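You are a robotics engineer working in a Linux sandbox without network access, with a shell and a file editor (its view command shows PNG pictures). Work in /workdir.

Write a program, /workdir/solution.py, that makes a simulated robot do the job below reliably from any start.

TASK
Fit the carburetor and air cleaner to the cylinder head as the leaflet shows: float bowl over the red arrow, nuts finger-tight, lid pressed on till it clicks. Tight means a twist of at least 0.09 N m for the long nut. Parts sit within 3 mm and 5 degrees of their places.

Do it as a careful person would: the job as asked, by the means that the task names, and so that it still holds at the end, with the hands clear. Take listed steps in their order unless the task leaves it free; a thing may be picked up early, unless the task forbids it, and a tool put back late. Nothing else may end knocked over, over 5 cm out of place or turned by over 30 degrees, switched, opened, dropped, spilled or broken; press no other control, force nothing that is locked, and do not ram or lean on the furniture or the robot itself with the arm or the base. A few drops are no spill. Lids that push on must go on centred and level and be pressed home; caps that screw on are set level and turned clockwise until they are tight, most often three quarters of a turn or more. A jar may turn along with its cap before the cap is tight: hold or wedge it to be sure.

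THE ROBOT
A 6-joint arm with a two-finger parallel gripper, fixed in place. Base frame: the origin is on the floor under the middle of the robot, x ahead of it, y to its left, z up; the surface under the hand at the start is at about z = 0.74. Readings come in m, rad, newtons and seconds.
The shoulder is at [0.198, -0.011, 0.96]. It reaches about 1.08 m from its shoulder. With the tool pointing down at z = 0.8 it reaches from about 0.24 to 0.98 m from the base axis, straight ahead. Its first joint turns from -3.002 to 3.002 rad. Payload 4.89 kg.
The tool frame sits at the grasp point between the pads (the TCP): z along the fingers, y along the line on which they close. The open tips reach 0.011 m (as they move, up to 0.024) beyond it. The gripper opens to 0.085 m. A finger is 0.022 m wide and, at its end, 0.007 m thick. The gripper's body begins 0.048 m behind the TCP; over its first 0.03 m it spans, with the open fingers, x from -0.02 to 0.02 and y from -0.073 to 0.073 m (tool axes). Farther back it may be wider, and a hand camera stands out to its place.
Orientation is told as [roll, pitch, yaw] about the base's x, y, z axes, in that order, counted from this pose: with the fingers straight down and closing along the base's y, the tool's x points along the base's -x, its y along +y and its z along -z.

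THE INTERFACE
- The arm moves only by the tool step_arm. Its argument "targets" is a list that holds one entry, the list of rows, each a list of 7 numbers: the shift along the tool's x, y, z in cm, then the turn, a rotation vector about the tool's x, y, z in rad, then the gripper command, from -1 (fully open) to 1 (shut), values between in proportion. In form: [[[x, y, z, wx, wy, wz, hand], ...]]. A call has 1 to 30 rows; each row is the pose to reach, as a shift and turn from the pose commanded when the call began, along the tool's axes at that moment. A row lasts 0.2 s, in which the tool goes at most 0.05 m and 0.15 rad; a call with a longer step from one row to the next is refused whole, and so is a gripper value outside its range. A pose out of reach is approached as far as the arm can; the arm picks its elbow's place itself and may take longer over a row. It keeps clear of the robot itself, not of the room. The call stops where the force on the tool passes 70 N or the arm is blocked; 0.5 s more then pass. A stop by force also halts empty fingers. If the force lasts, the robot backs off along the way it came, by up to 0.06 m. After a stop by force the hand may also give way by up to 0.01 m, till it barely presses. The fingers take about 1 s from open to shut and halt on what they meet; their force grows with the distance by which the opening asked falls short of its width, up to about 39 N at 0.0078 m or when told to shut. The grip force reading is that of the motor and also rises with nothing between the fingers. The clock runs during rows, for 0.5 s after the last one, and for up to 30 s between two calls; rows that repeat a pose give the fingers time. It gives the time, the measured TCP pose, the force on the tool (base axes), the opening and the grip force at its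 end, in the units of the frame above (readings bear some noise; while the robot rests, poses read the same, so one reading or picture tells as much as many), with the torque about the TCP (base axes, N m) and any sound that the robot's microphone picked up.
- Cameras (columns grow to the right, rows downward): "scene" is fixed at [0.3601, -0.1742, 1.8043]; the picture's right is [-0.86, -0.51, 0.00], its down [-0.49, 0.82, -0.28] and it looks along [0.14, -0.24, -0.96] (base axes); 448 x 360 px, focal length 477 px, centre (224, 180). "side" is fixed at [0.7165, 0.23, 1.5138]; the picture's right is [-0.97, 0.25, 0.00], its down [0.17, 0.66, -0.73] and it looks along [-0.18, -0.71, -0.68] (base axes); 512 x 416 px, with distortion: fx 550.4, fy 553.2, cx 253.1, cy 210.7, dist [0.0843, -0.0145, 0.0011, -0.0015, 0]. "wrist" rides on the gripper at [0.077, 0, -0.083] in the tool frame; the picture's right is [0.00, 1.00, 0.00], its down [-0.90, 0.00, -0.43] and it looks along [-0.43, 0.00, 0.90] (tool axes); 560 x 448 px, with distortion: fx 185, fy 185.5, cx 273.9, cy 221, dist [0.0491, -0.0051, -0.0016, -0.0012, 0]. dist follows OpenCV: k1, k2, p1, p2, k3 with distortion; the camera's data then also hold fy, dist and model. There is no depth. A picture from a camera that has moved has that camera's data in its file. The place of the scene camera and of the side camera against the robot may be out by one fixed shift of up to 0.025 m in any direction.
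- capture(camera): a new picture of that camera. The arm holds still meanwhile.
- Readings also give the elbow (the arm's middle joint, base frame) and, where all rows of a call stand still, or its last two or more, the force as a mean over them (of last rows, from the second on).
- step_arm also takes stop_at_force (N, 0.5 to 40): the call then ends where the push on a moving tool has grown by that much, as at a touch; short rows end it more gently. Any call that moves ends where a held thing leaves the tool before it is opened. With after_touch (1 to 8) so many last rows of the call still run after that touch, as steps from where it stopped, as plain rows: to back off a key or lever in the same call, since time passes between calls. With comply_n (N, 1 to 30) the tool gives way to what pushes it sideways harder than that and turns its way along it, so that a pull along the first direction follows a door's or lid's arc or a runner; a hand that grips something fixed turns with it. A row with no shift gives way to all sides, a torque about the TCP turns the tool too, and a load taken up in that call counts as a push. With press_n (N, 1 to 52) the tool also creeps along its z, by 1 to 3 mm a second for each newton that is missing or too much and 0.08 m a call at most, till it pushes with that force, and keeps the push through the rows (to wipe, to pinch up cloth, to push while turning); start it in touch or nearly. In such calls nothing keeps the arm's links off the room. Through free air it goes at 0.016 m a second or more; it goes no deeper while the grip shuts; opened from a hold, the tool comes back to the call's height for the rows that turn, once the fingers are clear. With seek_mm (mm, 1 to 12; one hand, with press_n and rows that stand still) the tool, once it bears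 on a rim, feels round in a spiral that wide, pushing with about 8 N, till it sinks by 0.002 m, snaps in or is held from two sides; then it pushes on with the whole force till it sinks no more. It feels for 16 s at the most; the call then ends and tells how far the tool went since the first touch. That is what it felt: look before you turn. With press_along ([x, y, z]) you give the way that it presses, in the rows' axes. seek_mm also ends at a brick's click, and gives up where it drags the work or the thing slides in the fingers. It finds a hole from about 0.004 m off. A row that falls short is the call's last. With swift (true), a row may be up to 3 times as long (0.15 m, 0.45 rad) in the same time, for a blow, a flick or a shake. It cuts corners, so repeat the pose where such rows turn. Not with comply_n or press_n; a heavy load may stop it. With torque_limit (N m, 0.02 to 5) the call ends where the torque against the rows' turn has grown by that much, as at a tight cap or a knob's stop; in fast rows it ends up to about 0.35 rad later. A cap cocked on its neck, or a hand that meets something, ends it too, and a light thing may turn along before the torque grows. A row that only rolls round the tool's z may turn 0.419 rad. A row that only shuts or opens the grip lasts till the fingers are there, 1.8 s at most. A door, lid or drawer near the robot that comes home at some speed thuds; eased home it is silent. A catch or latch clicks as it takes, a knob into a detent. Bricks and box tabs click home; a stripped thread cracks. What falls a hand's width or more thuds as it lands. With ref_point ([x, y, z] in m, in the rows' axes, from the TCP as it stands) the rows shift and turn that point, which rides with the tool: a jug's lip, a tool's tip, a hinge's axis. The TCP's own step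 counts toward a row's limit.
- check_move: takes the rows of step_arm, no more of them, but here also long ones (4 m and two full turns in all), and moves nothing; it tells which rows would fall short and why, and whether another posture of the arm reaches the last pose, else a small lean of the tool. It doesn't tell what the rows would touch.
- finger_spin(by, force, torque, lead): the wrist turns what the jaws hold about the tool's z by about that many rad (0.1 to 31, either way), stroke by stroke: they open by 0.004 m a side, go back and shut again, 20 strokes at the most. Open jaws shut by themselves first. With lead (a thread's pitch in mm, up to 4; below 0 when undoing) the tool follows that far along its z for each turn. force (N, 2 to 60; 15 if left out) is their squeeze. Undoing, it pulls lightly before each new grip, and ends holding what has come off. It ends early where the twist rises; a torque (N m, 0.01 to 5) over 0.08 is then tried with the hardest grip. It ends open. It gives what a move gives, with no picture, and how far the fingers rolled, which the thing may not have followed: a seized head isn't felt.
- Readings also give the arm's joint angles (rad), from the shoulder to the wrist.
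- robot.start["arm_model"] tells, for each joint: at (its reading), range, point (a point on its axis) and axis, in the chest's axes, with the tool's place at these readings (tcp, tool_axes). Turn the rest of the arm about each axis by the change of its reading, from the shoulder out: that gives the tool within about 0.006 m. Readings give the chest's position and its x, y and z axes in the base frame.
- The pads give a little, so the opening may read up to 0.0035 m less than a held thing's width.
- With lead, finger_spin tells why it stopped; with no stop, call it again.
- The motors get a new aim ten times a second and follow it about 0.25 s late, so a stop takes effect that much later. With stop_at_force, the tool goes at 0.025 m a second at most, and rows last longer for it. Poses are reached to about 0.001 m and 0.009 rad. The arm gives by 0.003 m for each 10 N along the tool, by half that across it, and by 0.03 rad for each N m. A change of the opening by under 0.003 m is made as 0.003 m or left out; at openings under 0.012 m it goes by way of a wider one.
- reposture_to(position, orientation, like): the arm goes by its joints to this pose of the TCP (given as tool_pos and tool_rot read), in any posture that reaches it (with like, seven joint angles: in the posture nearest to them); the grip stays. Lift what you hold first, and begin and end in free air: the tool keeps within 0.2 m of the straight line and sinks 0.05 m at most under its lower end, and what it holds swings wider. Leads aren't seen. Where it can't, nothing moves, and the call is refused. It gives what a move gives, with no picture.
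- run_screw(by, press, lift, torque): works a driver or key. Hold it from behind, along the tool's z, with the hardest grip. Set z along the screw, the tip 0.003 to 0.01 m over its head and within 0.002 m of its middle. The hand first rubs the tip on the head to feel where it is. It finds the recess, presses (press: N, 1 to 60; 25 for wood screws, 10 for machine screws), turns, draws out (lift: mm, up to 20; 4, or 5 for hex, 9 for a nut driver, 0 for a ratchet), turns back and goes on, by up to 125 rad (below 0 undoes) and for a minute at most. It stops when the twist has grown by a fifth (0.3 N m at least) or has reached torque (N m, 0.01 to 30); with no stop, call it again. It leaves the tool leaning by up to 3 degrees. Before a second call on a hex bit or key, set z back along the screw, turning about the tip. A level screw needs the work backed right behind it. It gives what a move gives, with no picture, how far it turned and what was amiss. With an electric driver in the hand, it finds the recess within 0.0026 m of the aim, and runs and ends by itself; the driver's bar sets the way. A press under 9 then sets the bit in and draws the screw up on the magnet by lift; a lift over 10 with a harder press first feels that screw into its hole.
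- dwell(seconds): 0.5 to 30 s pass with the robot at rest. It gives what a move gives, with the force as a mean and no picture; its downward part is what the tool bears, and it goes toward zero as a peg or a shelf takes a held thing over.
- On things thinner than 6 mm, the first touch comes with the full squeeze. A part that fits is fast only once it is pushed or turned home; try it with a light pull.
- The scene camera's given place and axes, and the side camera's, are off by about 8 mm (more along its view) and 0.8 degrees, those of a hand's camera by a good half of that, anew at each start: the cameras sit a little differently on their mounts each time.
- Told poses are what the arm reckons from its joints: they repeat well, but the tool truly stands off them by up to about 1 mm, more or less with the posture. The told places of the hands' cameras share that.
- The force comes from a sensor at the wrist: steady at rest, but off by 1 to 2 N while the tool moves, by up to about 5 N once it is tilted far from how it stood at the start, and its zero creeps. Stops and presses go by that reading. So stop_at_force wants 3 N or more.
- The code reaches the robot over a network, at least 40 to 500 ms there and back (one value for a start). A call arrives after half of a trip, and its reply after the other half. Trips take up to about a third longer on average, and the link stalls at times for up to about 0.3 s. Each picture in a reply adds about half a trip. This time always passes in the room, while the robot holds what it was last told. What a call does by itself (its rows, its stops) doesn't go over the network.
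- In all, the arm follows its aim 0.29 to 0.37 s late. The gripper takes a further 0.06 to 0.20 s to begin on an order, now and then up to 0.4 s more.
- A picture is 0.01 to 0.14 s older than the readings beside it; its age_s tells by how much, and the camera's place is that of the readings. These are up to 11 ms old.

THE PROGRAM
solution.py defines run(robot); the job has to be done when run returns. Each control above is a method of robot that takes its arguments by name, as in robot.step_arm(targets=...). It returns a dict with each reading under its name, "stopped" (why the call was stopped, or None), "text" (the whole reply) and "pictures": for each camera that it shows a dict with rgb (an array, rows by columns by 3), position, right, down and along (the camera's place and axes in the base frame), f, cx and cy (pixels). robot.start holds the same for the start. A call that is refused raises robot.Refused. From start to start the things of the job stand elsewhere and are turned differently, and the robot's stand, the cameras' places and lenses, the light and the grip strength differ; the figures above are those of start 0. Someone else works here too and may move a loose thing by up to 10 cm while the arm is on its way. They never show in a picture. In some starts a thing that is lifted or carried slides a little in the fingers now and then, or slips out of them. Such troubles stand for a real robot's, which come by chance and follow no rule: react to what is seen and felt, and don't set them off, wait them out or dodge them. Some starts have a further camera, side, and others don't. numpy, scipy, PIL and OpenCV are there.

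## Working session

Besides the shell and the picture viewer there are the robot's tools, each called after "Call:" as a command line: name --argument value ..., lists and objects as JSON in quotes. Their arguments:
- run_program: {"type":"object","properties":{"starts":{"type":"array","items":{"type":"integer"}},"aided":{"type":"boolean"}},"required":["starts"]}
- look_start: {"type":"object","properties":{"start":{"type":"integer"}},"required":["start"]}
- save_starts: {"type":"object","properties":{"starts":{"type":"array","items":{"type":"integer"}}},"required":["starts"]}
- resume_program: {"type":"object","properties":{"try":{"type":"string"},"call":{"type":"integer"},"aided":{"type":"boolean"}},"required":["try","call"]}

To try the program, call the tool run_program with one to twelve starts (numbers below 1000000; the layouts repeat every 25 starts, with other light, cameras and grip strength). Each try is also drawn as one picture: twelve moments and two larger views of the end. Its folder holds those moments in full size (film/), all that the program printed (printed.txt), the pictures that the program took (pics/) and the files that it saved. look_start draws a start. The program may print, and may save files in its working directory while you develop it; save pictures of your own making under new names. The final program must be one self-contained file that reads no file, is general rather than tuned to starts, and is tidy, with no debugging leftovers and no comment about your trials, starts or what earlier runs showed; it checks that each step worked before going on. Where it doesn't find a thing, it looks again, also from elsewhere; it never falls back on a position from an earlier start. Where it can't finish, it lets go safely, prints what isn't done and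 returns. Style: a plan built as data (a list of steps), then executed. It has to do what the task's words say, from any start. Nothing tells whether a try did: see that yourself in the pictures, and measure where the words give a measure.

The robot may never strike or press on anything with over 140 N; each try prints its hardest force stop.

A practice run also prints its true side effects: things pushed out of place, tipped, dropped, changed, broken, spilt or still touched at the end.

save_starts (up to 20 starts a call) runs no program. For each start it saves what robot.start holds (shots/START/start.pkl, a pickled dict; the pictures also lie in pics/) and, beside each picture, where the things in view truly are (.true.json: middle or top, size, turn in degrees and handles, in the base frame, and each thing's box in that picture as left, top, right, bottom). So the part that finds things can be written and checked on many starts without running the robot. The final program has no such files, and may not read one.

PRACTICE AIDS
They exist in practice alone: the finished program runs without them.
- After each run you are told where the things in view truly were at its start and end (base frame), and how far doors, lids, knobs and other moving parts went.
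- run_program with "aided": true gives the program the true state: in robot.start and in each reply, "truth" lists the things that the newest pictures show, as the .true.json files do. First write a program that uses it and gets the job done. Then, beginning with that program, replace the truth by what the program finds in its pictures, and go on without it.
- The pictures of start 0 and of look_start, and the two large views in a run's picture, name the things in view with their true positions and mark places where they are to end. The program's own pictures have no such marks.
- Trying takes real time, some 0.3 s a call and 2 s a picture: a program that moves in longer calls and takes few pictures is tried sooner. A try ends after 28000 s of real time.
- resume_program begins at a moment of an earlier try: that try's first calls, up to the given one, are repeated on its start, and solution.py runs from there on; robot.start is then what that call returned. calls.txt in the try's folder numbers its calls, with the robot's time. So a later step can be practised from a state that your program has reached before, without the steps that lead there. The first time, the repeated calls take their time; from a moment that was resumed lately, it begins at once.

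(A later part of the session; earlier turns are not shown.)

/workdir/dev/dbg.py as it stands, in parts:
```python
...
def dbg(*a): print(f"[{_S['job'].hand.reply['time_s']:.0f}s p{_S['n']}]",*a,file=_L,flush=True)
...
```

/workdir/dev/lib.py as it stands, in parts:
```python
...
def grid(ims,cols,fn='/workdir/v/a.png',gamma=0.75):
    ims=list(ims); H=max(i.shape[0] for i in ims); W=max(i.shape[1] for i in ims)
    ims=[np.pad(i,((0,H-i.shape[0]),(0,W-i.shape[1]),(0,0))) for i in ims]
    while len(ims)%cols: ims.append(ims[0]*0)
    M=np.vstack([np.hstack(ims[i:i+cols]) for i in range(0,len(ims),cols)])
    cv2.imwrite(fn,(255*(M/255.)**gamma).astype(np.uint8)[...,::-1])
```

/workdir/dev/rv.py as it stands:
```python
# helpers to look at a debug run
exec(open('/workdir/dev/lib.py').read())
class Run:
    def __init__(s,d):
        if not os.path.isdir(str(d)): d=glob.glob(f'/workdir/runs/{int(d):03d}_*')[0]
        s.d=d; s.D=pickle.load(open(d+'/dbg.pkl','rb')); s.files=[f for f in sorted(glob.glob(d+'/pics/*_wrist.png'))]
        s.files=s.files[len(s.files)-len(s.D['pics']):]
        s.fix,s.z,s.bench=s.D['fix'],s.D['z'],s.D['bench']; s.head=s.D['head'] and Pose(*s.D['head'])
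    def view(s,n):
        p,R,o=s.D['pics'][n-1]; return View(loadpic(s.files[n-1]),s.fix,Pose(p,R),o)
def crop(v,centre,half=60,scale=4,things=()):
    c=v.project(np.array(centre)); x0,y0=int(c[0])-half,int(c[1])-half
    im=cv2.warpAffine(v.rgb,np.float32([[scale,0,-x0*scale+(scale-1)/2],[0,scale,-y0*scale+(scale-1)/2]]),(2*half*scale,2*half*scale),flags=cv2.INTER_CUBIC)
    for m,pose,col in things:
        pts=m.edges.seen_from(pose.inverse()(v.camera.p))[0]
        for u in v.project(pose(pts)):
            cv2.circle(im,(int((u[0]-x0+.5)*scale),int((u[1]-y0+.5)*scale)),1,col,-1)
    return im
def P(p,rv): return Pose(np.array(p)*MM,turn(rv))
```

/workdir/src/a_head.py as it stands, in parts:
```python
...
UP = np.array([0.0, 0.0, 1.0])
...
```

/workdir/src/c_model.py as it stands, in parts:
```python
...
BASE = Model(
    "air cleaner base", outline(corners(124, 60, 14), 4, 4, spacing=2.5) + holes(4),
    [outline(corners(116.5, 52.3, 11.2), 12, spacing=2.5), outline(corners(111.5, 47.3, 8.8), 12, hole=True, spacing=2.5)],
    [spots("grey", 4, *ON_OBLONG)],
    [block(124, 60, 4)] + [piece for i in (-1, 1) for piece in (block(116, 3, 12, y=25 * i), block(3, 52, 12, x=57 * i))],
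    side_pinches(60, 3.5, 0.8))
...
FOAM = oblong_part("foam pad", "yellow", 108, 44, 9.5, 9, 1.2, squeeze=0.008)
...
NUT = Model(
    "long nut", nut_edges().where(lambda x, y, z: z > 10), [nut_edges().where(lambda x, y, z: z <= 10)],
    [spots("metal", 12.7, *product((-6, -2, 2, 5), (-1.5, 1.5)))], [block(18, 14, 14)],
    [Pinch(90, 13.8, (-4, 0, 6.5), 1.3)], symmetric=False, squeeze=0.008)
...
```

```bash
cd /workdir; sed -n '12,$p' runs/018_start16/dbg.txt | cut -c1-170 | sed 's/np.float64//g' | awk 'NR>28' | grep -v "hold \[" 
```

```text
[191s p26]       like insulator block 2 0.73 col 0.93 [566.7 399.8 805.3] rv[ 0.004 -0.014 -1.573] d [-0.4  0.2 -0.3] 0.014
[191s p26]   SEATED insulator block [-0.2 -0.4 65.2] rv[ 0.011 -0.008 -0.002]
[196s p27]     spot carburetor gasket 1 [670.1 566.2 754.4] rv[ 0.    -0.     1.709] 0.94 cpu 0.5
[196s p27]   choose carburetor gasket [670.1 566.2 754.4] rv[ 0.    -0.     1.709] (True, (0.01), (0.0614), 'lean', 0.0)
[202s p28]       like carburetor gasket 1 0.86 col 0.91 [670.2 566.  754.4] rv[ 0.    -0.     1.707] d [ 0.1 -0.2 -0.1] 0.002
[210s p29]       like carburetor gasket 1 0.67 col 0.72 [670.2 565.9 754.5] rv[ 0.    -0.     1.706] d [-0.  -0.2  0.1] 0.001
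[213s p29]    grip 0.0574 -> 0.0612 18.1 [-0.8, -0.2, 0.7]
[214s p30]       like carburetor gasket 1 0.62 col 0.68 [670.7 565.6 799.4] rv[-0.018  0.014  1.683] d [ 0.8 -0.  -0.5] 0.027
[219s p31]       like carburetor gasket 1 0.68 col 0.82 [565.9 400.2 906.1] rv[ 0.013 -0.01   1.599] d [-0.7  0.6  0.8] 0.031
[239s p31]    grip 0.0722 -> 0.072 0.1 [-1.0, 0.3, 0.6]
[239s p31]   let go carburetor gasket [ -0.7   0.4 108.4] rv[-0.001  0.001 -3.138]
[248s p33]       like carburetor gasket 2 0.75 col 0.93 [567.2 399.9 819.7] rv[-0.004 -0.     1.559] d [0.  0.3 0.1] 0.012
[248s p33]   SEATED carburetor gasket [-0.3  0.  79.6] rv[-0.007 -0.004  3.13 ]
[254s p34]     spot carburetor 1 [491.6 703.  740.2] rv[-0.    -0.     0.635] 0.77 cpu 0.3
[254s p34]   choose carburetor [491.6 703.  740.2] rv[-0.    -0.     0.635] (True, (0.01), (0.0588), 'lean', 0.0)
[261s p35]       like carburetor 1 0.82 col 0.80 [491.5 703.2 739.9] rv[-0.    -0.     0.639] d [-0.1  0.2 -0.3] 0.004
[269s p36]       like carburetor 1 0.70 col 0.65 [491.4 703.3 740. ] rv[-0.    -0.     0.641] d [-0.1  0.1  0.1] 0.002
[272s p36]    grip 0.0548 -> 0.0588 18.6 [-1.5, -0.3, 0.6]
[274s p37]       like carburetor 1 0.67 col 0.60 [492.7 703.4 785. ] rv[-0.005 -0.004  0.628] d [1.3 0.6 0.6] 0.015
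[282s p38]       like carburetor 1 0.83 col 0.86 [568.6 400.1 904.4] rv[ 0.002  0.004 -1.574] d [ 1.   0.3 -0. ] 0.004
[299s p38]     reply: stopped in row 4: the force on the tool changed by as much a   [566.5 399.9 899.8] [-1.4, 0.2, -2.1] 0.0588
[308s p38]    grip 0.0698 -> 0.0704 0.1 [-0.8, 0.2, 0.2]
[308s p38]   let go carburetor [-0.   0.  81.4] rv[ 0.002 -0.005 -0.003]
[318s p40]       like carburetor 2 0.83 col 0.98 [567.6 399.6 820.9] rv[-0.001 -0.002 -1.571] d [ 0.5  0.  -0.1] 0.004
[318s p40]   SEATED carburetor [-0.   0.5 80.9] rv[-0.    -0.004  0.   ]
[323s p41]     spot spacer plate 1 [734.6 575.  754.2] rv[-0.    -0.     1.707] 0.77 cpu 0.5
[323s p41]   choose spacer plate [734.6 575.  754.2] rv[-0.    -0.     1.707] (True, (0.01), (0.0588), 'lean', 0.0)
[328s p42]       like spacer plate 1 0.70 col 0.84 [734.5 574.7 754.3] rv[-0.    -0.     1.705] d [-0.1 -0.2  0.1] 0.002
[336s p43]       like spacer plate 1 0.76 col 0.63 [734.7 575.1 754.3] rv[-0.    -0.     1.706] d [ 0.2  0.3 -0. ] 0.001
[339s p43]    grip 0.0548 -> 0.0588 17.5 [-0.5, -0.2, 0.6]
[341s p44]       like spacer plate 1 0.65 col 0.67 [734.5 574.3 799.3] rv[0.002 0.007 1.713] d [ 0.  -0.7  0.4] 0.010
[347s p45]       like spacer plate 1 0.70 col 0.83 [567.1 400.2 903.9] rv[-0.017 -0.001  1.561] d [ 0.1  0.1 -0.6] 0.017
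[365s p45]    grip 0.0698 -> 0.0696 0.0 [-0.5, 0.3, 0.1]
[365s p45]   let go spacer plate [  0.5   0.7 136.6] rv[-0.01   0.005  3.14 ]
[374s p47]       like spacer plate 2 0.73 col 0.99 [567.3 399.3 873.2] rv[0.001 0.005 1.575] d [ 0.2 -0.2  0.1] 0.008
[374s p47]   SEATED spacer plate [  0.2   0.2 133.1] rv[ 0.007 -0.007 -3.137]
[379s p48]     spot air cleaner base 1 [522.3 249.4 740. ] rv[-0.001  0.     2.275] 0.81 cpu 0.6
[379s p48]   choose air cleaner base [522.3 249.4 740. ] rv[-0.001  0.     2.275] (True, (0.02), (0.06), 'lean', 0.0)
[387s p49]       like air cleaner base 1 0.80 col 0.91 [522.4 249.8 740.3] rv[-0.    0.    2.28] d [0.  0.4 0.3] 0.005
[395s p50]       like air cleaner base 1 0.62 col 0.71 [522.1 249.7 740. ] rv[-0.001  0.     2.278] d [-0.2 -0.1 -0.3] 0.001
[397s p50]    grip 0.056 -> 0.06 18.5 [-0.3, -0.4, 0.1]
[399s p51]       like air cleaner base 1 0.38 col 0.68 [521.7 250.7 782.6] rv[ 0.023 -0.019  2.284] d [-0.4  1.3 -2.3] 0.025
[399s p51]       like air cleaner base 1 0.38 col 0.68 [521.7 250.7 782.6] rv[ 0.023 -0.019  2.284] d [-0.4  1.3 -2.3] 0.025
[399s p51]       like air cleaner base 1 0.19 col 0.46 [521.1 250.3 786.3] rv[ 0.239 -0.127  2.27 ] d [-0.1 -0.1  1.2] 0.036
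[399s p51]       like air cleaner base 1 0.20 col 0.56 [522.2 249.1 784.3] rv[-0.268  0.144  2.265] d [-0.7  0.7 -1. ] 0.017
[399s p51]       like air cleaner base 1 0.39 col 0.66 [521.5 250.6 780.1] rv[0.004 0.012 2.273] d [-0.6  1.2  0.1] 0.011
[399s p51]       like air cleaner base 1 0.21 col 0.64 [521.4 250.3 780.3] rv[ 0.307 -0.109  2.261] d [ 0.1 -0.2  0.2] 0.026
[399s p51]       like air cleaner base 1 0.19 col 0.57 [523.2 248.4 781.2] rv[-0.285  0.123  2.257] d [ 0.2 -0.   0.9] 0.009
[399s p51]       like air cleaner base 1 0.23 col 0.65 [518.9 253.4 784.1] rv[-0.004 -0.035  2.28 ] d [ 0.   0.2 -0.9] 0.028
[399s p51]       like air cleaner base 1 0.17 col 0.47 [518.5 253.4 784.7] rv[ 0.315 -0.124  2.27 ] d [ 0.5 -0.8 -0.4] 0.027
[399s p51]       like air cleaner base 1 0.24 col 0.62 [519.  253.1 784. ] rv[-0.249  0.107  2.271] d [-0.8  0.9 -1.2] 0.035
[399s p51]       like air cleaner base 1 0.38 col 0.66 [519.8 252.6 780.3] rv[0.024 0.039 2.272] d [ 0.9 -0.6  0.3] 0.037
[399s p51]       like air cleaner base 1 0.18 col 0.47 [518.2 254.4 780.1] rv[ 0.292 -0.12   2.258] d [0.2 0.2 0. ] 0.013
[399s p51]       like air cleaner base 1 0.20 col 0.57 [520.1 252.2 780.5] rv[-0.273  0.148  2.251] d [ 0.3 -0.1  0.3] 0.021
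[399s p51]       like air cleaner base 1 0.25 col 0.64 [525.3 246.2 783. ] rv[ 0.014 -0.013  2.285] d [-0.   0.6 -2. ] 0.018
[399s p51]       like air cleaner base 1 0.19 col 0.58 [524.5 246.1 785.4] rv[ 0.304 -0.098  2.261] d [-0.  -0.5  0.4] 0.031
[399s p51]       like air cleaner base 1 0.20 col 0.57 [525.7 245.  785.7] rv[-0.28   0.118  2.268] d [-0.5  0.4  0.4] 0.012
[399s p51]       like air cleaner base 1 0.30 col 0.56 [525.4 246.  780.3] rv[0.015 0.051 2.273] d [0.  0.4 0.3] 0.043
[399s p51]       like air cleaner base 1 0.20 col 0.63 [524.2 247.1 779.6] rv[ 0.286 -0.123  2.261] d [-0.3  0.5 -0.5] 0.007
[399s p51]       like air cleaner base 1 0.20 col 0.54 [526.4 245.1 780.5] rv[-0.27   0.091  2.265] d [0.2 0.5 0.3] 0.035
[406s p52]       like air cleaner base 1 0.41 col 0.61 [567.4 399.9 905.4] rv[-0.019 -0.002  1.581] d [ 0.4 -0.5  1.1] 0.024
[406s p52]       like air cleaner base 1 0.41 col 0.61 [567.4 399.9 905.4] rv[-0.019 -0.002  1.581] d [ 0.4 -0.5  1.1] 0.024
[406s p52]       like air cleaner base 1 0.22 col 0.57 [567.1 402.1 905.4] rv[ 0.217 -0.181  1.573] d [ 0.1 -0.7  0.6] 0.019
[406s p52]       like air cleaner base 1 0.18 col 0.54 [567.2 398.  904.8] rv[-0.196  0.174  1.563] d [0.2 0.2 0.5] 0.018
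[406s p52]       like air cleaner base 1 0.26 col 0.56 [567.6 401.  899.5] rv[ 0.013 -0.005  1.556] d [0.5 0.7 0.3] 0.020
[406s p52]       like air cleaner base 1 0.28 col 0.62 [567.5 403.  900.4] rv[ 0.163 -0.197  1.571] d [0.4 0.1 0.5] 0.037
[406s p52]       like air cleaner base 1 0.20 col 0.52 [567.5 396.8 900.6] rv[-0.181  0.177  1.574] d [ 0.5 -1.   1.3] 0.019
[406s p52]       like air cleaner base 1 0.35 col 0.63 [567.2 404.3 904.8] rv[0.019 0.012 1.578] d [ 0.2 -1.1  0.5] 0.017
[406s p52]       like air cleaner base 1 0.20 col 0.44 [567.1 408.6 903.8] rv[ 0.188 -0.234  1.569] d [ 0.1  0.7 -1.1] 0.036
[406s p52]       like air cleaner base 1 0.20 col 0.55 [567.  402.6 904.5] rv[-0.185  0.197  1.558] d [-0.  -0.2  0.2] 0.009
[406s p52]       like air cleaner base 1 0.35 col 0.61 [567.8 406.  898. ] rv[ 0.02  -0.05   1.565] d [ 0.8  0.6 -1.3] 0.046
[406s p52]       like air cleaner base 1 0.27 col 0.62 [567.6 406.8 901.2] rv[ 0.173 -0.203  1.574] d [ 0.6 -1.1  1.3] 0.029
[406s p52]       like air cleaner base 1 0.24 col 0.54 [567.8 402.5 900.5] rv[-0.175  0.201  1.566] d [ 0.7 -0.3  1.2] 0.016
[406s p52]       like air cleaner base 1 0.32 col 0.54 [567.4 394.2 905.3] rv[-0.012 -0.008  1.578] d [ 0.4 -1.1  1.1] 0.018
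[406s p52]       like air cleaner base 1 0.23 col 0.61 [567.3 397.9 905.1] rv[ 0.203 -0.166  1.572] d [0.2 0.  0.3] 0.028
[406s p52]       like air cleaner base 1 0.23 col 0.53 [567.3 393.2 904.4] rv[-0.192  0.157  1.568] d [0.3 0.4 0.1] 0.033
[406s p52]       like air cleaner base 1 0.24 col 0.52 [567.7 396.1 897.9] rv[ 0.04  -0.037  1.565] d [ 0.6  0.7 -1.3] 0.045
[406s p52]       like air cleaner base 1 0.24 col 0.60 [567.7 398.3 899.7] rv[ 0.159 -0.209  1.557] d [ 0.6  0.4 -0.1] 0.044
[406s p52]       like air cleaner base 1 0.23 col 0.53 [567.4 393.5 899.8] rv[-0.184  0.199  1.577] d [0.3 0.7 0.5] 0.014
[420s p52]     reply: stopped in row 4: the force on the tool changed by as much a   [567.4 399.1 912.7] [-0.6, -0.1, 0.3] 0.06
[422s p52]     reply: stopped in row 5: the force on the tool changed by as much a   [567. 399. 912.] [-1.2, -0.1, -0.1] 0.06
[423s p52]     reply: stopped in row 3: the force on the tool changed by as much a   [567.  399.1 912. ] [-1.4, -0.1, 0.1] 0.06
[425s p52]    grip 0.071 -> 0.0712 0.1 [-0.8, -0.4, -0.1]
[425s p52]   let go air cleaner base [ -0.7  -0.4 147.8] rv[-0.008  0.    -3.138]
[436s p54]       like air cleaner base 2 0.76 col 0.96 [567.1 400.  876.7] rv[-0.012 -0.009  1.604] d [ 0.1  0.5 -0.3] 0.036
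[436s p54]   SEATED air cleaner base [ -0.5   0.1 136.7] rv[ 0.005  0.019 -3.108]
[444s p55]     spot long nut 1 [671.2 277.9 740. ] rv[ 0.    -0.    -2.382] 0.69 cpu 0.2
[444s p55]   choose long nut [671.2 277.9 740. ] rv[ 0.    -0.    -2.382] (True, (0.78), (0.0138), 'lean', 0.52)
[451s p56]       like long nut 1 0.70 col 0.99 [671.1 278.2 740.1] rv[ 0.     0.    -2.388] d [-0.1  0.3  0. ] 0.006
[459s p57]       like long nut 1 0.71 col 0.94 [671.  278.2 740.1] rv[-0.     0.    -2.378] d [-0.1 -0.  -0. ] 0.010
[462s p57]    grip 0.0058 -> 0.014 24.5 [-0.3, -1.5, 0.3]
[463s p58]       like long nut 1 0.71 col 0.95 [672.1 276.8 785.2] rv[-0.005  0.005 -2.399] d [ 1.5 -1.4  0.4] 0.022
[472s p59]       like long nut 1 0.30 col 0.22 [573.9 424.8 911.7] rv[ 1.938  0.514 -1.933] d [ 0.9  0.4 -0.4] 0.047
[472s p59]       like long nut 1 0.30 col 0.22 [573.9 424.8 911.7] rv[ 1.938  0.514 -1.933] d [ 0.9  0.4 -0.4] 0.047
[472s p59]       like long nut 1 0.30 col 0.17 [574.8 425.6 914.6] rv[ 2.241  0.623 -1.649] d [ 2.3  1.5 -0. ] 0.024
[472s p59]       like long nut 1 0.33 col 0.23 [573.8 424.7 909.6] rv[ 1.693  0.453 -2.113] d [0.8 0.4 0. ] 0.019
[472s p59]       like long nut 1 0.39 col 0.38 [577.1 426.7 910.4] rv[ 1.978  0.534 -1.903] d [0.1 0.2 0.6] 0.015
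[472s p59]       like long nut 1 0.38 col 0.35 [576.  426.2 913.7] rv[ 2.22   0.618 -1.666] d [-0.4 -0.   1.4] 0.023
[472s p59]       like long nut 1 0.36 col 0.38 [576.7 426.7 907.4] rv[ 1.751  0.483 -2.077] d [-0.2  0.3  0. ] 0.039
[472s p59]       like long nut 1 0.37 col 0.30 [576.  426.  914.5] rv[ 2.016  0.528 -1.859] d [ 1.   0.5 -2. ] 0.031
[472s p59]       like long nut 1 0.19 col 0.18 [574.7 425.5 919.5] rv[ 2.226  0.598 -1.639] d [0.2 0.2 0.5] 0.006
[472s p59]       like long nut 1 0.18 col 0.19 [575.6 425.9 914.1] rv[ 1.736  0.452 -2.065] d [0.7 0.5 0.1] 0.029
[472s p59]       like long nut 1 0.36 col 0.28 [579.  427.9 914.6] rv[ 1.971  0.536 -1.902] d [0.1 0.2 0.3] 0.015
[472s p59]       like long nut 1 0.38 col 0.23 [577.7 427.2 916.7] rv[ 2.231  0.611 -1.648] d [-0.7 -0.3 -0.1] 0.011
[472s p59]       like long nut 1 0.30 col 0.24 [578.8 427.7 911.9] rv[ 1.792  0.474 -2.05 ] d [-0.   0.1  0.2] 0.068
[472s p59]       like long nut 1 0.23 col 0.24 [571.7 423.5 907.4] rv[ 1.977  0.508 -1.884] d [ 0.6  0.3 -0.3] 0.016
[472s p59]       like long nut 1 0.21 col 0.22 [571.3 423.4 910.7] rv[ 2.222  0.582 -1.645] d [0.7 0.5 0.6] 0.013
[472s p59]       like long nut 1 0.34 col 0.38 [571.4 423.7 905.2] rv[ 1.655  0.462 -2.115] d [0.4 0.6 0.1] 0.047
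[472s p59]       like long nut 1 0.31 col 0.33 [575.3 425.8 905.9] rv[ 1.956  0.54  -1.924] d [0.3 0.5 0.5] 0.034
[472s p59]       like long nut 1 0.20 col 0.18 [575.6 425.8 908.7] rv[ 2.263  0.626 -1.657] d [1.1 0.7 0.8] 0.043
[472s p59]       like long nut 1 0.25 col 0.27 [575.  425.7 902.4] rv[ 1.686  0.473 -2.131] d [ 0.1  0.5 -0.5] 0.036
[484s p59]     reply: stopped in row 3: the force on the tool changed by as much a   [543.6 408.3 910.7] [4.1, 0.2, 1.1] 0.014
[486s p60]       like long nut 1 0.48 col 0.40 [573.2 425.2 912.6] rv[ 1.981  0.542 -1.89 ] d [-0.5  0.  -0.2] 0.006
[486s p60]       like long nut 1 0.48 col 0.40 [573.2 425.2 912.6] rv[ 1.981  0.542 -1.89 ] d [-0.5  0.  -0.2] 0.006
[486s p60]       like long nut 1 0.38 col 0.20 [573.6 425.5 917. ] rv[ 2.206  0.613 -1.667] d [0.2 0.5 0.5] 0.020
[486s p60]       like long nut 1 0.40 col 0.39 [572.5 424.5 908.1] rv[ 1.688  0.442 -2.129] d [-0.7 -0.3 -1. ] 0.032
[486s p60]       like long nut 1 0.21 col 0.18 [576.7 427.4 911.1] rv[ 1.97   0.552 -1.911] d [-0.9 -0.   0.6] 0.023
[486s p60]       like long nut 1 0.31 col 0.33 [576.3 427.2 915.2] rv[ 2.225  0.635 -1.662] d [-1.  -0.1  0.9] 0.024
[486s p60]       like long nut 1 0.21 col 0.29 [576.7 427.1 906.4] rv[ 1.766  0.441 -2.064] d [-0.4  0.1 -0.5] 0.048
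[486s p60]       like long nut 1 0.32 col 0.27 [575.1 426.2 916.9] rv[ 1.987  0.528 -1.877] d [-0.5 -0.1 -0.3] 0.012
[486s p60]       like long nut 1 0.30 col 0.29 [574.6 426.1 920.2] rv[ 2.221  0.604 -1.641] d [-0.7 -0.2 -0.7] 0.008
[486s p60]       like long nut 1 0.33 col 0.25 [574.6 426.  914.1] rv[ 1.798  0.48  -2.032] d [-0.5  0.   0.5] 0.079
[486s p60]       like long nut 1 0.32 col 0.19 [578.1 428.3 914.9] rv[ 1.996  0.551 -1.878] d [-1.3 -0.3 -0.1] 0.018
[486s p60]       like long nut 1 0.40 col 0.21 [579.2 429.1 919.2] rv[ 2.213  0.616 -1.663] d [0.  0.6 0.5] 0.016
[486s p60]       like long nut 1 0.25 col 0.20 [577.6 427.9 911.8] rv[ 1.7    0.478 -2.11 ] d [-1.4 -0.3  0.4] 0.018
[486s p60]       like long nut 1 0.23 col 0.17 [571.6 423.9 907.6] rv[ 1.997  0.5   -1.855] d [-0.2 -0.  -0.7] 0.039
[486s p60]       like long nut 1 0.23 col 0.29 [571.4 424.2 911.5] rv[ 2.23   0.642 -1.66 ] d [-0.1  0.4 -0.6] 0.028
[486s p60]       like long nut 1 0.19 col 0.23 [570.6 423.1 904.5] rv[ 1.698  0.412 -2.1  ] d [-0.7 -0.4 -0.2] 0.037
[486s p60]       like long nut 1 0.18 col 0.22 [575.1 425.9 906.5] rv[ 1.991  0.487 -1.846] d [-0.6 -0.2  0.5] 0.051
[486s p60]       like long nut 1 0.13 col 0.12 [574.8 426.4 910.2] rv[ 2.227  0.648 -1.67 ] d [-0.6  0.4  0.5] 0.036
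[486s p60]       like long nut 1 0.18 col 0.32 [574.4 425.9 902.1] rv[ 1.692  0.447 -2.129] d [-0.8  0.2 -0.4] 0.030
[499s p60]     reply: stopped in row 3: the force on the tool changed by as much a   [544.1 408.3 910.5] [3.8, 0.5, 1.6] 0.014
[500s p61]       like long nut 1 0.34 col 0.18 [570.7 423.  914.6] rv[ 2.001  0.545 -1.839] d [-1.7 -1.1  1.1] 0.034
[500s p61]       like long nut 1 0.34 col 0.18 [570.7 423.  914.6] rv[ 2.001  0.545 -1.839] d [-1.7 -1.1  1.1] 0.034
< truncated lines 136-172 >
...t 1 0.49 col 0.41 [577.7 425.4 910.8] rv[ 1.725  0.462 -2.068] d [-1.7 -0.8 -0. ] 0.021
[544s p65]       like long nut 1 0.39 col 0.46 [570.7 421.4 909. ] rv[ 1.981  0.55  -1.894] d [-0.1  0.1 -0.1] 0.012
[544s p65]       like long nut 1 0.33 col 0.46 [570.6 421.2 911.9] rv[ 2.236  0.609 -1.657] d [ 0.1  0.1 -0.1] 0.014
[544s p65]       like long nut 1 0.43 col 0.47 [570.2 421.2 906. ] rv[ 1.731  0.489 -2.086] d [-0.3  0.1 -0.1] 0.023
[544s p65]       like long nut 1 0.26 col 0.32 [573.7 423.3 907. ] rv[ 1.976  0.558 -1.9  ] d [-0.5  0.1  1.1] 0.019
[544s p65]       like long nut 1 0.15 col 0.22 [573.7 422.9 909.2] rv[ 2.232  0.586 -1.64 ] d [-0.2 -0.1  0.3] 0.017
[544s p65]       like long nut 1 0.18 col 0.23 [573.5 422.7 903. ] rv[ 1.682  0.412 -2.07 ] d [-0.4 -0.4 -0. ] 0.056
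[557s p65]     reply: stopped in row 3: the force on the tool changed by as much a   [546.6 410.3 915.7] [3.1, 0.1, 1.5] 0.0136
[558s p66]       like long nut 1 0.55 col 0.38 [571.8 422.6 912.5] rv[ 1.959  0.522 -1.897] d [ 0.2 -0.4 -0.1] 0.017
[572s p66]    grip 0.0286 -> 0.0288 0.1 [2.6, 0.2, 0.0]
[572s p66]   let go long nut [-25.6   7.7 156.4] rv[ 0.843  1.451 -0.797]
[582s p68]       like long nut 2 0.49 col 0.68 [573.1 424.4 896.5] rv[ 1.981  0.539 -1.875] d [0.3 0.  0.1] 0.007
[582s p68]   SEATED long nut [-21.5   0.3 147. ] rv[0.001 0.001 0.531]
[656s p68]     reply:   18.85 [565.7 421.5 916.5] [-0.5, 0.1, 0.1] 0.0192
[726s p68]     reply:   18.85 [566.2 422.1 914.3] [-0.7, 0.3, 0.4] 0.0192
[747s p68]     reply: the twist at the wrist rose to the torque asked for  0.332 [566.  421.9 914.5] [-0.2, 0.0, 0.0] 0.0192
[749s p68]    grip 0.024 -> 0.0244 0.0 [-0.1, 0.1, -0.2]
[755s p69]     spot long nut 1 [551.1 114.4 740. ] rv[ 0.    -0.     2.287] 0.77 cpu 0.2
[755s p69]   choose long nut [551.1 114.4 740. ] rv[ 0.    -0.     2.287] (True, (0.78), (0.0138), 'lean', 0.52)
[763s p70]       like long nut 1 0.71 col 0.98 [550.8 114.5 740. ] rv[ 0.    -0.     2.285] d [-0.4  0.2  0. ] 0.002
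[771s p71]       like long nut 1 0.71 col 0.98 [551.2 114.3 740. ] rv[ 0.    -0.     2.297] d [ 0.4 -0.2 -0. ] 0.012
[773s p71]    grip 0.0058 -> 0.014 26.6 [-0.8, -1.0, 2.4]
[775s p72]       like long nut 1 0.63 col 0.96 [551.2 114.7 785.3] rv[ 0.028 -0.02   2.295] d [0.  0.4 0.2] 0.022
[782s p73]       like long nut 1 0.24 col 0.13 [573.5 380.7 926.9] rv[ 1.996  0.547 -1.856] d [ 0.9 -0.6 -0.3] 0.018
[782s p73]       like long nut 1 0.24 col 0.13 [573.5 380.7 926.9] rv[ 1.996  0.547 -1.856] d [ 0.9 -0.6 -0.3] 0.018
[782s p73]       like long nut 1 0.28 col 0.13 [573.  380.3 930. ] rv[ 2.232  0.585 -1.627] d [ 0.9 -0.6  0.4] 0.013
[782s p73]       like long nut 1 0.22 col 0.13 [573.7 381.  924.6] rv[ 1.732  0.485 -2.052] d [ 1.1 -0.2  0.1] 0.029
[782s p73]       like long nut 1 0.29 col 0.32 [577.  382.6 924.7] rv[ 1.991  0.528 -1.861] d [ 0.5 -0.9 -0.3] 0.010
[782s p73]       like long nut 1 0.35 col 0.31 [576.1 382.  927.8] rv[ 2.225  0.594 -1.632] d [ 0.1 -1.1  0.3] 0.015
[782s p73]       like long nut 1 0.23 col 0.15 [576.2 382.2 922. ] rv[ 1.715  0.471 -2.071] d [-0.4 -1.3 -0.4] 0.012
[782s p73]       like long nut 1 0.14 col 0.11 [574.8 381.3 930.6] rv[ 1.968  0.526 -1.885] d [ 0.3 -0.9 -1.1] 0.020
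[782s p73]       like long nut 1 0.15 col 0.11 [574.5 381.2 933.6] rv[ 2.238  0.598 -1.626] d [ 0.6 -0.7 -0.6] 0.008
[782s p73]       like long nut 1 0.13 col 0.11 [574.1 381.1 928.4] rv[ 1.692  0.488 -2.09 ] d [-0.4 -1.1 -0.6] 0.029
[782s p73]       like long nut 1 0.22 col 0.13 [578.3 383.3 929.5] rv[ 2.018  0.546 -1.84 ] d [-0.2 -1.1 -0. ] 0.032
[782s p73]       like long nut 1 0.20 col 0.13 [577.7 383.  932.3] rv[ 2.228  0.595 -1.637] d [-0.1 -1.1  0.2] 0.012
[782s p73]       like long nut 1 0.16 col 0.12 [578.3 383.6 927.4] rv[ 1.748  0.489 -2.049] d [-0.1 -1.   0.5] 0.036
[782s p73]       like long nut 1 0.38 col 0.32 [571.6 379.6 923.8] rv[ 1.984  0.539 -1.868] d [ 0.9 -0.6  1.2] 0.010
[782s p73]       like long nut 1 0.39 col 0.26 [570.7 379.  926.8] rv[ 2.213  0.584 -1.642] d [ 0.5 -0.9  1.7] 0.026
[782s p73]       like long nut 1 0.34 col 0.34 [571.6 379.8 919.9] rv[ 1.712  0.492 -2.076] d [ 0.8 -0.5 -0.1] 0.023
[782s p73]       like long nut 1 0.26 col 0.28 [575.2 381.7 920.4] rv[ 1.979  0.553 -1.883] d [ 0.5 -0.8 -0.1] 0.021
[782s p73]       like long nut 1 0.23 col 0.18 [574.7 381.2 922.3] rv[ 2.212  0.578 -1.646] d [ 0.5 -1.  -0.8] 0.028
[782s p73]       like long nut 1 0.26 col 0.32 [575.6 381.8 918.4] rv[ 1.791  0.48  -2.031] d [ 0.9 -0.7  0.6] 0.064
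[794s p73]     reply: stopped in row 3: the force on the tool changed by as much a   [552.3 370.7 914.4] [2.3, 0.5, 1.0] 0.014
[796s p74]       like long nut 1 0.65 col 0.67 [573.8 381.1 927. ] rv[ 1.975  0.536 -1.892] d [ 0.5 -0.1  0. ] 0.006
[809s p74]     reply: stopped in row 3: the force on the tool changed by as much a   [551.8 370.  913.7] [2.5, 0.2, 0.8] 0.014
[811s p75]       like long nut 1 0.66 col 0.68 [573.3 381.2 926.7] rv[ 1.977  0.527 -1.892] d [0.  0.1 0.1] 0.007
[823s p75]     reply: stopped in row 3: the force on the tool changed by as much a   [551.  369.6 912.1] [2.4, 0.5, 0.5] 0.014
[828s p75]    grip 0.027 -> 0.0272 0.1 [2.6, 0.2, 0.6]
[828s p75]   let go long nut [ 18.6   4.4 157.8] rv[ 0.846  1.456 -0.797]
[839s p77]       like long nut 2 0.55 col 0.89 [572.4 381.3 896.4] rv[ 1.977  0.527 -1.882] d [-0.4 -0.  -0. ] 0.007
[839s p77]   SEATED long nut [ 21.6  -0.5 147. ] rv[-0.004 -0.006  0.525]
[912s p77]     reply:   19.024 [566.  378.5 917.4] [-0.7, -0.2, 0.1] 0.0216
[972s p77]     reply:   15.708 [565.6 378.2 915.7] [-0.9, -0.2, -0.2] 0.0216
[1005s p77]     reply: the twist at the wrist rose to the torque asked for  3.56 [566.3 378.6 915.5] [-1.2, 0.0, 0.0] 0.0212
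[1007s p77]    grip 0.024 -> 0.0244 0.0 [-1.1, -0.1, -0.1]
[1012s p78]     spot pleated filter 1 [747.9 323.3 740.2] rv[-0.     0.     2.087] 0.97 cpu 0.5
[1012s p78]   choose pleated filter [747.9 323.3 740.2] rv[-0.     0.     2.087] (True, (0.02), (0.0454), 'lean', 0.0)
[1019s p79]       like pleated filter 1 0.87 col 0.91 [747.7 323.4 740.3] rv[-0.     0.     2.088] d [-0.2  0.1  0.1] 0.001
[1027s p80]       like pleated filter 1 0.89 col 0.88 [747.4 323.5 740.3] rv[-0.001  0.     2.087] d [-0.3  0.1  0. ] 0.001
[1030s p80]    grip 0.0414 -> 0.0444 17.8 [-1.0, 0.0, 0.2]
[1032s p81]       like pleated filter 1 0.77 col 0.85 [747.9 323.8 785.6] rv[-0.005 -0.007  2.086] d [ 1.2  0.8 -0.3] 0.007
[1041s p82]       like pleated filter 1 0.61 col 0.61 [568.6 399.9 917. ] rv[ 0.024  0.012 -1.54 ] d [ 1.2  0.2 -1. ] 0.020
[1058s p82]     reply: stopped in row 6: the force on the tool changed by as much a   [566.4 401.7 918.5] [-1.2, 0.0, 0.6] 0.0448
[1060s p82]     reply: stopped in row 3: the force on the tool changed by as much a   [566.6 401.5 918.6] [-1.0, 0.1, 0.9] 0.0448
[1062s p82]    grip 0.0558 -> 0.0556 0.0 [-1.0, -0.3, 0.2]
[1062s p82]   let go pleated filter [ -1.9   0.1 143.6] rv[-0.004  0.002  0.033]
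[1073s p84]       like pleated filter 2 0.60 col 0.89 [568.3 399.7 882.8] rv[-0.011 -0.046 -1.533] d [ 1.2 -0.3  1.7] 0.043
[1073s p84]   SEATED pleated filter [ -0.2   1.2 142.7] rv[ 0.022 -0.038  0.038]
[1080s p85]     spot foam pad 1 [580.3 -81.7 740.3] rv[ 0.    -0.     0.821] 0.98 cpu 0.5
[1080s p85]   choose foam pad [580.3 -81.7 740.3] rv[ 0.    -0.     0.821] (True, (0.02), (0.044), 'lean', 0.0)
[1088s p86]       like foam pad 1 0.96 col 0.97 [580.2 -81.6 740.5] rv[-0.     0.     0.821] d [-0.1  0.1  0.2] 0.000
[1095s p87]       like foam pad 1 0.89 col 0.93 [580.3 -81.5 740.5] rv[-0.    -0.     0.821] d [0.1 0.1 0. ] 0.001
[1099s p87]     reply: stopped in row 3: the held thing left the tool; the commande   [580.  -81.5 764.4] [-0.9, -0.1, 0.5] 0.0364
[1099s p87]    grip 0.036 -> 0.0364 9.7 [-0.9, -0.1, 0.5]
[1100s p88]       like foam pad 1 0.43 col 0.96 [580.1 -80.7 784.7] rv[ 0.009 -0.017  0.817] d [ 0.1  0.6 -0.8] 0.017
[1100s p88]       like foam pad 1 0.43 col 0.96 [580.1 -80.7 784.7] rv[ 0.009 -0.017  0.817] d [ 0.1  0.6 -0.8] 0.017
[1100s p88]       like foam pad 1 0.30 col 0.75 [578.3 -82.  784.4] rv[-0.102  0.265  0.829] d [-1.   0.2 -1.2] 0.032
[1100s p88]       like foam pad 1 0.14 col 0.91 [580.7 -79.9 786.2] rv[ 0.09  -0.241  0.784] d [-0.2  0.5  0.4] 0.036
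[1100s p88]       like foam pad 1 0.31 col 0.94 [579.7 -82.  780.4] rv[ 0.018 -0.003  0.821] d [-0.3 -0.7 -0.1] 0.017
[1100s p88]       like foam pad 1 0.36 col 0.76 [577.9 -82.8 780.1] rv[-0.128  0.235  0.821] d [-1.4 -0.6 -0.5] 0.025
[1100s p88]       like foam pad 1 0.22 col 0.87 [580.9 -79.9 780.8] rv[ 0.099 -0.224  0.808] d [0.1 0.5 0. ] 0.017
[1100s p88]       like foam pad 1 0.14 col 0.81 [577.1 -84.3 786.2] rv[-0.013  0.004  0.808] d [0.4 0.6 0.7] 0.020
[1100s p88]       like foam pad 1 0.38 col 0.75 [577.  -83.9 785.2] rv[-0.122  0.26   0.833] d [ 1.1  1.9 -0.4] 0.036
[1100s p88]       like foam pad 1 0.14 col 0.94 [577.  -83.9 785.6] rv[ 0.113 -0.226  0.776] d [-0.5  0.2 -0.1] 0.044
[1100s p88]       like foam pad 1 0.34 col 0.96 [577.6 -84.  779.9] rv[-0.008  0.016  0.824] d [ 1.   0.9 -0.6] 0.019
[1100s p88]       like foam pad 1 0.39 col 0.69 [576.6 -86.3 777.9] rv[-0.125  0.313  0.816] d [ 0.7 -0.5 -2.7] 0.080
[1100s p88]       like foam pad 1 0.11 col 0.90 [577.2 -84.  780.3] rv[ 0.096 -0.242  0.81 ] d [-0.3  0.1 -0.4] 0.011
[1100s p88]       like foam pad 1 0.25 col 0.96 [583.1 -76.7 786.9] rv[-0.002  0.01   0.815] d [-0.4  0.9  1.4] 0.014
[1100s p88]       like foam pad 1 0.13 col 0.74 [583.  -78.5 785.9] rv[-0.086  0.229  0.827] d [0.3 0.  0.4] 0.019
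[1100s p88]       like foam pad 1 0.15 col 0.87 [584.4 -76.7 785. ] rv[ 0.08  -0.236  0.818] d [ 0.2  0.  -0.8] 0.023
[1100s p88]       like foam pad 1 0.13 col 0.84 [583.5 -78.3 780.6] rv[ 0.01  -0.006  0.826] d [ 0.1 -0.6  0.1] 0.011
[1100s p88]       like foam pad 1 0.24 col 0.91 [581.4 -78.3 780.9] rv[-0.122  0.233  0.821] d [-1.2  0.2  0.3] 0.020
[1100s p88]       like foam pad 1 0.22 col 0.77 [584.4 -77.3 780. ] rv[ 0.081 -0.238  0.835] d [ 0.1 -0.5 -0.8] 0.029
[1113s p89]       like foam pad 1 0.53 col 0.87 [568.1 399.1 926.4] rv[ 0.001 -0.027 -1.55 ] d [0.3 0.  1.1] 0.025
[1113s p89]       like foam pad 1 0.53 col 0.87 [568.1 399.1 926.4] rv[ 0.001 -0.027 -1.55 ] d [0.3 0.  1.1] 0.025
[1113s p89]       like foam pad 1 0.27 col 0.63 [567.2 401.3 925. ] rv[ 0.195  0.194 -1.517] d [-0.6  0.8 -0.4] 0.013
[1113s p89]       like foam pad 1 0.34 col 0.80 [568.  396.5 925.9] rv[-0.208 -0.201 -1.515] d [ 0.1 -1.2  0.2] 0.020
[1113s p89]       like foam pad 1 0.50 col 0.87 [566.2 400.1 918.8] rv[ 0.042  0.042 -1.515] d [-1.6  0.9 -1.6] 0.060
[1113s p89]       like foam pad 1 0.44 col 0.79 [566.6 400.7 921. ] rv[ 0.179  0.167 -1.504] d [-1.2  0.1  0.7] 0.039
[1113s p89]       like foam pad 1 0.34 col 0.81 [568.5 398.5 919.8] rv[-0.158 -0.223 -1.542] d [ 0.6  0.7 -0.9] 0.039
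[1113s p89]       like foam pad 1 0.30 col 0.85 [567.3 402.5 925.4] rv[ 0.005  0.018 -1.543] d [-0.4 -1.6 -0. ] 0.019
[1113s p89]       like foam pad 1 0.34 col 0.64 [567.5 404.6 924.6] rv[ 0.209  0.244 -1.511] d [-0.1 -0.9 -0.8] 0.048
[1113s p89]       like foam pad 1 0.24 col 0.79 [567.5 402.2 925.7] rv[-0.199 -0.198 -1.505] d [-0.2 -0.5 -0.1] 0.024
[1113s p89]       like foam pad 1 0.45 col 0.86 [566.8 404.1 920.4] rv[ 0.04   0.016 -1.55 ] d [-0.9 -0.1 -0.1] 0.042
[1113s p89]       like foam pad 1 0.42 col 0.66 [567.1 405.9 919.6] rv[ 0.229  0.204 -1.513] d [-0.4  0.3 -0.9] 0.038
[1113s p89]       like foam pad 1 0.23 col 0.80 [568.5 403.3 920.3] rv[-0.207 -0.212 -1.546] d [ 0.8  0.5 -0.5] 0.024
[1113s p89]       like foam pad 1 0.25 col 0.84 [568.  393.7 926.1] rv[-0.022 -0.039 -1.539] d [-0.1 -0.3  0.9] 0.038
[1113s p89]       like foam pad 1 0.39 col 0.71 [567.8 394.9 923.5] rv[ 0.212  0.235 -1.521] d [-0.2 -0.6 -1.7] 0.040
[1113s p89]       like foam pad 1 0.37 col 0.82 [567.7 392.8 925.3] rv[-0.183 -0.186 -1.519] d [-0.4  0.1 -0.3] 0.019
[1113s p89]       like foam pad 1 0.41 col 0.84 [566.9 394.2 918.9] rv[ 0.028 -0.009 -1.541] d [-1.1  0.  -1.3] 0.027
[1113s p89]       like foam pad 1 0.53 col 0.78 [567.2 395.1 919.6] rv[ 0.146  0.172 -1.515] d [-0.8 -0.5 -0.7] 0.049
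[1113s p89]       like foam pad 1 0.36 col 0.83 [568.3 393.8 920.1] rv[-0.182 -0.205 -1.538] d [ 0.2  1.  -0.5] 0.013
[1129s p89]    grip 0.051 -> 0.0508 0.0 [-0.7, -0.5, -0.3]
[1129s p89]   let go foam pad [ -1.1   0.4 169.2] rv[-0.004 -0.002  0.031]
[1140s p91]       like foam pad 2 0.60 col 0.99 [568.7 400.9 909.2] rv[-0.     0.005 -1.547] d [1.6 0.9 0.2] 0.010
[1140s p91]   SEATED foam pad [ -1.4   1.7 169.2] rv[-0.004  0.001  0.024]
[1147s p92]     spot air cleaner lid 1 [730.2  29.1 740. ] rv[-0.     0.     0.063] 0.79 cpu 0.6
[1147s p92]   choose air cleaner lid [730.2  29.1 740. ] rv[-0.     0.     0.063] (True, (0.02), (0.06), 'lean', 0.0)
[1158s p93]       like air cleaner lid 1 0.78 col 0.91 [729.9  29.  739.8] rv[-0.    -0.     0.065] d [-0.4 -0.1 -0.2] 0.002
[1166s p94]       like air cleaner lid 1 0.81 col 0.95 [729.8  29.1 740. ] rv[-0.    -0.001  0.066] d [-0.   0.1  0.2] 0.001
[1169s p94]    grip 0.056 -> 0.06 18.6 [-1.3, -0.1, 0.7]
[1171s p95]       like air cleaner lid 1 0.87 col 0.92 [730.   28.2 785.1] rv[-0.001 -0.004  0.067] d [ 0.1 -0.7  0.6] 0.004
[1184s p96]       like air cleaner lid 1 0.69 col 0.58 [568.3 401.3 929.5] rv[ 0.007  0.    -1.544] d [ 1.2  0.3 -0.6] 0.005
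[1189s p96]     reply: stopped in row 10: the force on the tool changed by as much    [566.2 399.6 954.5] [-0.8, 0.3, 0.1] 0.06
[1190s p97]       like air cleaner lid 1 0.68 col 0.56 [567.5 400.4 930.5] rv[ 0.015  0.023 -1.536] d [0.2 0.5 0.1] 0.022
[1195s p97]     reply: stopped in row 10: the force on the tool changed by as much    [565.9 400.5 954.7] [-0.8, 0.2, 0.3] 0.06
[1197s p98]       like air cleaner lid 1 0.68 col 0.56 [567.7 400.1 929.6] rv[ 0.013  0.014 -1.546] d [0.3 0.6 0.1] 0.017
[1202s p98]     reply: stopped in row 10: the force on the tool changed by as much    [565.5 399.5 954.9] [-1.4, 0.5, 0.3] 0.06
[1203s p99]       like air cleaner lid 1 0.70 col 0.56 [567.4 399.5 930.5] rv[ 0.013  0.017 -1.538] d [-0.6  0.9  0.1] 0.022
[1208s p99]     reply: stopped in row 12: the force on the tool changed by as much    [566.1 401.2 951.7] [-0.8, -0.3, -1.0] 0.06
[1210s p100]       like air cleaner lid 1 0.70 col 0.54 [566.9 400.7 930.9] rv[ 0.003 -0.001 -1.538] d [0.3 0.3 0.2] 0.006
[1227s p100]    grip 0.071 -> 0.0712 0.1 [-0.9, 0.2, -0.2]
[1227s p100]   let go air cleaner lid [ -0.7  -0.6 144.4] rv[ 0.004 -0.     0.03 ]
[1238s p102]       like air cleaner lid 2 0.87 col 0.97 [567.  400.2 881.9] rv[ 0.004  0.001 -1.53 ] d [-0.1  0.2 -3.2] 0.009
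[1238s p102]   NOT SEATED air cleaner lid [ -0.7  -0.  141.8] rv[0.001 0.001 0.042]
[1248s p102]     reply: stopped in row 20: the force on the tool changed by as much    [566.9 400.7 949.2] [-1.5, 0.0, 1.1] 0.0304
[1252s p102]     reply:  snap  [566.9 400.6 946.6] [-5.0, -1.1, 17.8] 0.034
```

```bash
cd /workdir && cat > /tmp/a.py <<'EOF'
exec(open('/workdir/dev/rv.py').read())
r=Run(18)
ims=[]
for n,z in ((83,.16),(84,.16),(90,.17),(91,.17)):
    v=r.view(n); ims.append(crop(v,r.head(UP*z),100,2))
for n in (96,100): ims.append(crop(r.view(n),r.view(n).tool(UP*.02),200,1))
grid(ims,3)
EOF
python3 /tmp/a.py
```

```text
(no output)
```

View /workdir/v/a.png

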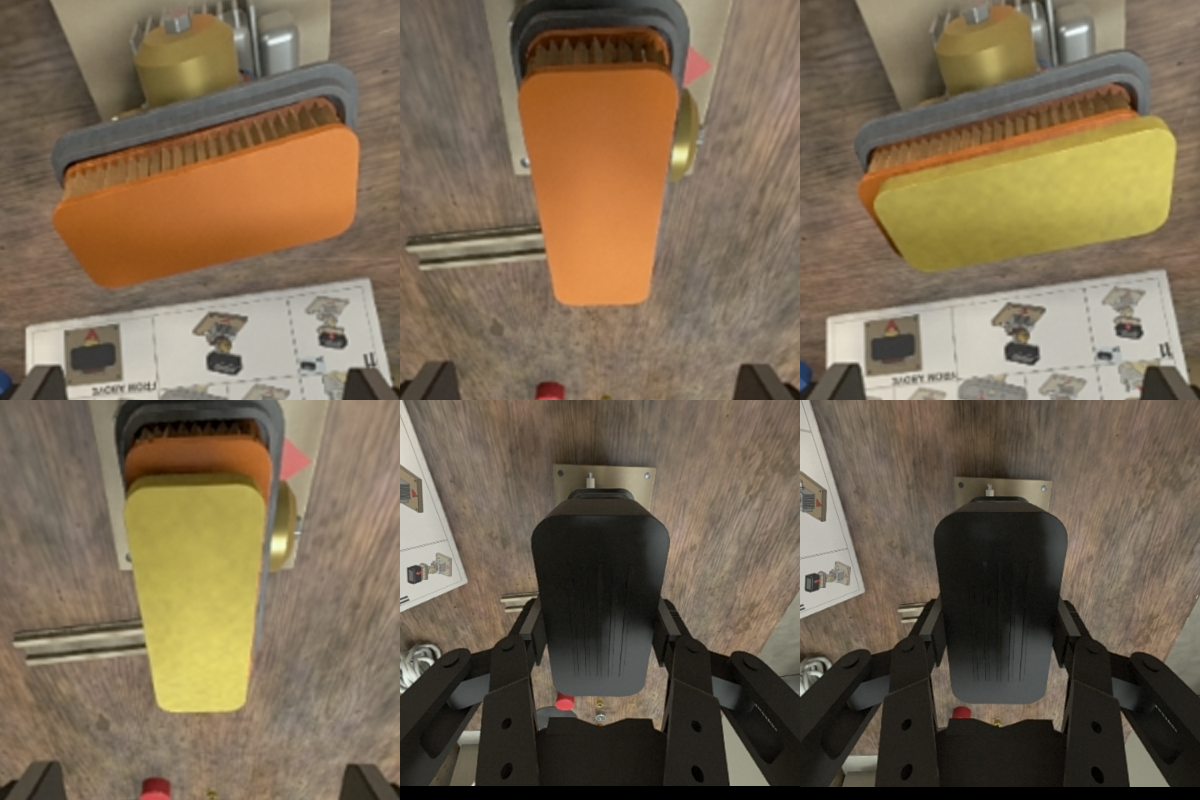

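```bash
cd /workdir && grep -n "hold \[" runs/018_start16/dbg.txt | cut -c1-100 | tail -24; cat > /tmp/a.py <<'EOF'
exec(open('/workdir/dev/rv.py').read())
import re
r=Run(18)
H={}
for l in open(r.d+'/dbg.txt'):
    m=re.match(r'\[\d+s p(\d+)\]\s+hold \[(.*)\] rv\[(.*)\]',l)
    if m: H[int(m[1])]=P(np.array(m[2].split(),float),np.array(m[3].split(),float))
ims=[]
for n,m in ((88,FOAM),(89,FOAM),(51,BASE)):
    v=r.view(n); ims.append(crop(v,v.tool(np.array([.015,0,.02])),200,1.0 if 0 else 1,[(m,v.tool@H[n],(255,0,0))]))
for n in (58,59,66): 
    v=r.view(n); ims.append(crop(v,v.tool(UP*.022),33,6,[(NUT,v.tool@H[n],(255,0,0))]))
grid(ims,3)
EOF
python3 /tmp/a.py
```

```text
126:[406s p52]    hold [-0.5  0.3 24.2] rv[-0.005 -3.124 -0.009]
140:[463s p58]    hold [-5.5 -1.2 28.9] rv[3.03  0.023 0.81 ]
160:[472s p59]    hold [-6.1 -1.  33.8] rv[3.035 0.043 0.798]
181:[486s p60]    hold [-5.8 -0.8 33.6] rv[3.036 0.051 0.8  ]
202:[500s p61]    hold [-9.3 -0.9 31.5] rv[2.916 0.043 1.159]
205:[511s p62]    hold [-8.5 -1.2 31.1] rv[2.924 0.015 1.146]
208:[522s p63]    hold [-7.9 -1.1 30.2] rv[2.933 0.002 1.123]
211:[533s p64]    hold [-7.5 -0.9 29.6] rv[2.936 0.009 1.112]
232:[544s p65]    hold [-6.8 -0.7 29.5] rv[2.938 0.014 1.108]
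235:[558s p66]    hold [-6.7 -1.2 29.5] rv[ 2.944 -0.002  1.089]
250:[775s p72]    hold [-5.6  0.5 29.1] rv[ 3.042 -0.021  0.771]
270:[782s p73]    hold [-4.2 -0.5 26.7] rv[ 2.928 -0.041  1.111]
273:[796s p74]    hold [-4.5 -0.8 27. ] rv[ 2.93  -0.037  1.103]
276:[811s p75]    hold [-4.6 -0.7 27. ] rv[ 2.935 -0.031  1.097]
292:[1032s p81]    hold [-0.4  0.8 34. ] rv[ 3.13  -0.004  0.009]
294:[1041s p82]    hold [-0.6 -0.4 35. ] rv[ 3.135 -0.002  0.039]
326:[1100s p88]    hold [ 0.8 -0.1 24.7] rv[-3.141 -0.007  0.033]
346:[1113s p89]    hold [ 4.8  0.7 30.4] rv[ 3.115 -0.019  0.29 ]
357:[1171s p95]    hold [ 0.3  0.2 38.9] rv[-3.141  0.006  0.02 ]
359:[1184s p96]    hold [ 0.1 -1.1 39.5] rv[-3.138  0.004  0.014]
362:[1190s p97]    hold [-0.4 -1.3 39.4] rv[-3.137  0.002 -0.02 ]
365:[1197s p98]    hold [-1.  -1.6 39.3] rv[-3.138 -0.002 -0.046]
368:[1203s p99]    hold [-1.9 -1.1 39.2] rv[-3.14  -0.    -0.081]
371:[1210s p100]    hold [-2.2 -1.3 39. ] rv[-3.138 -0.    -0.09 ]
```

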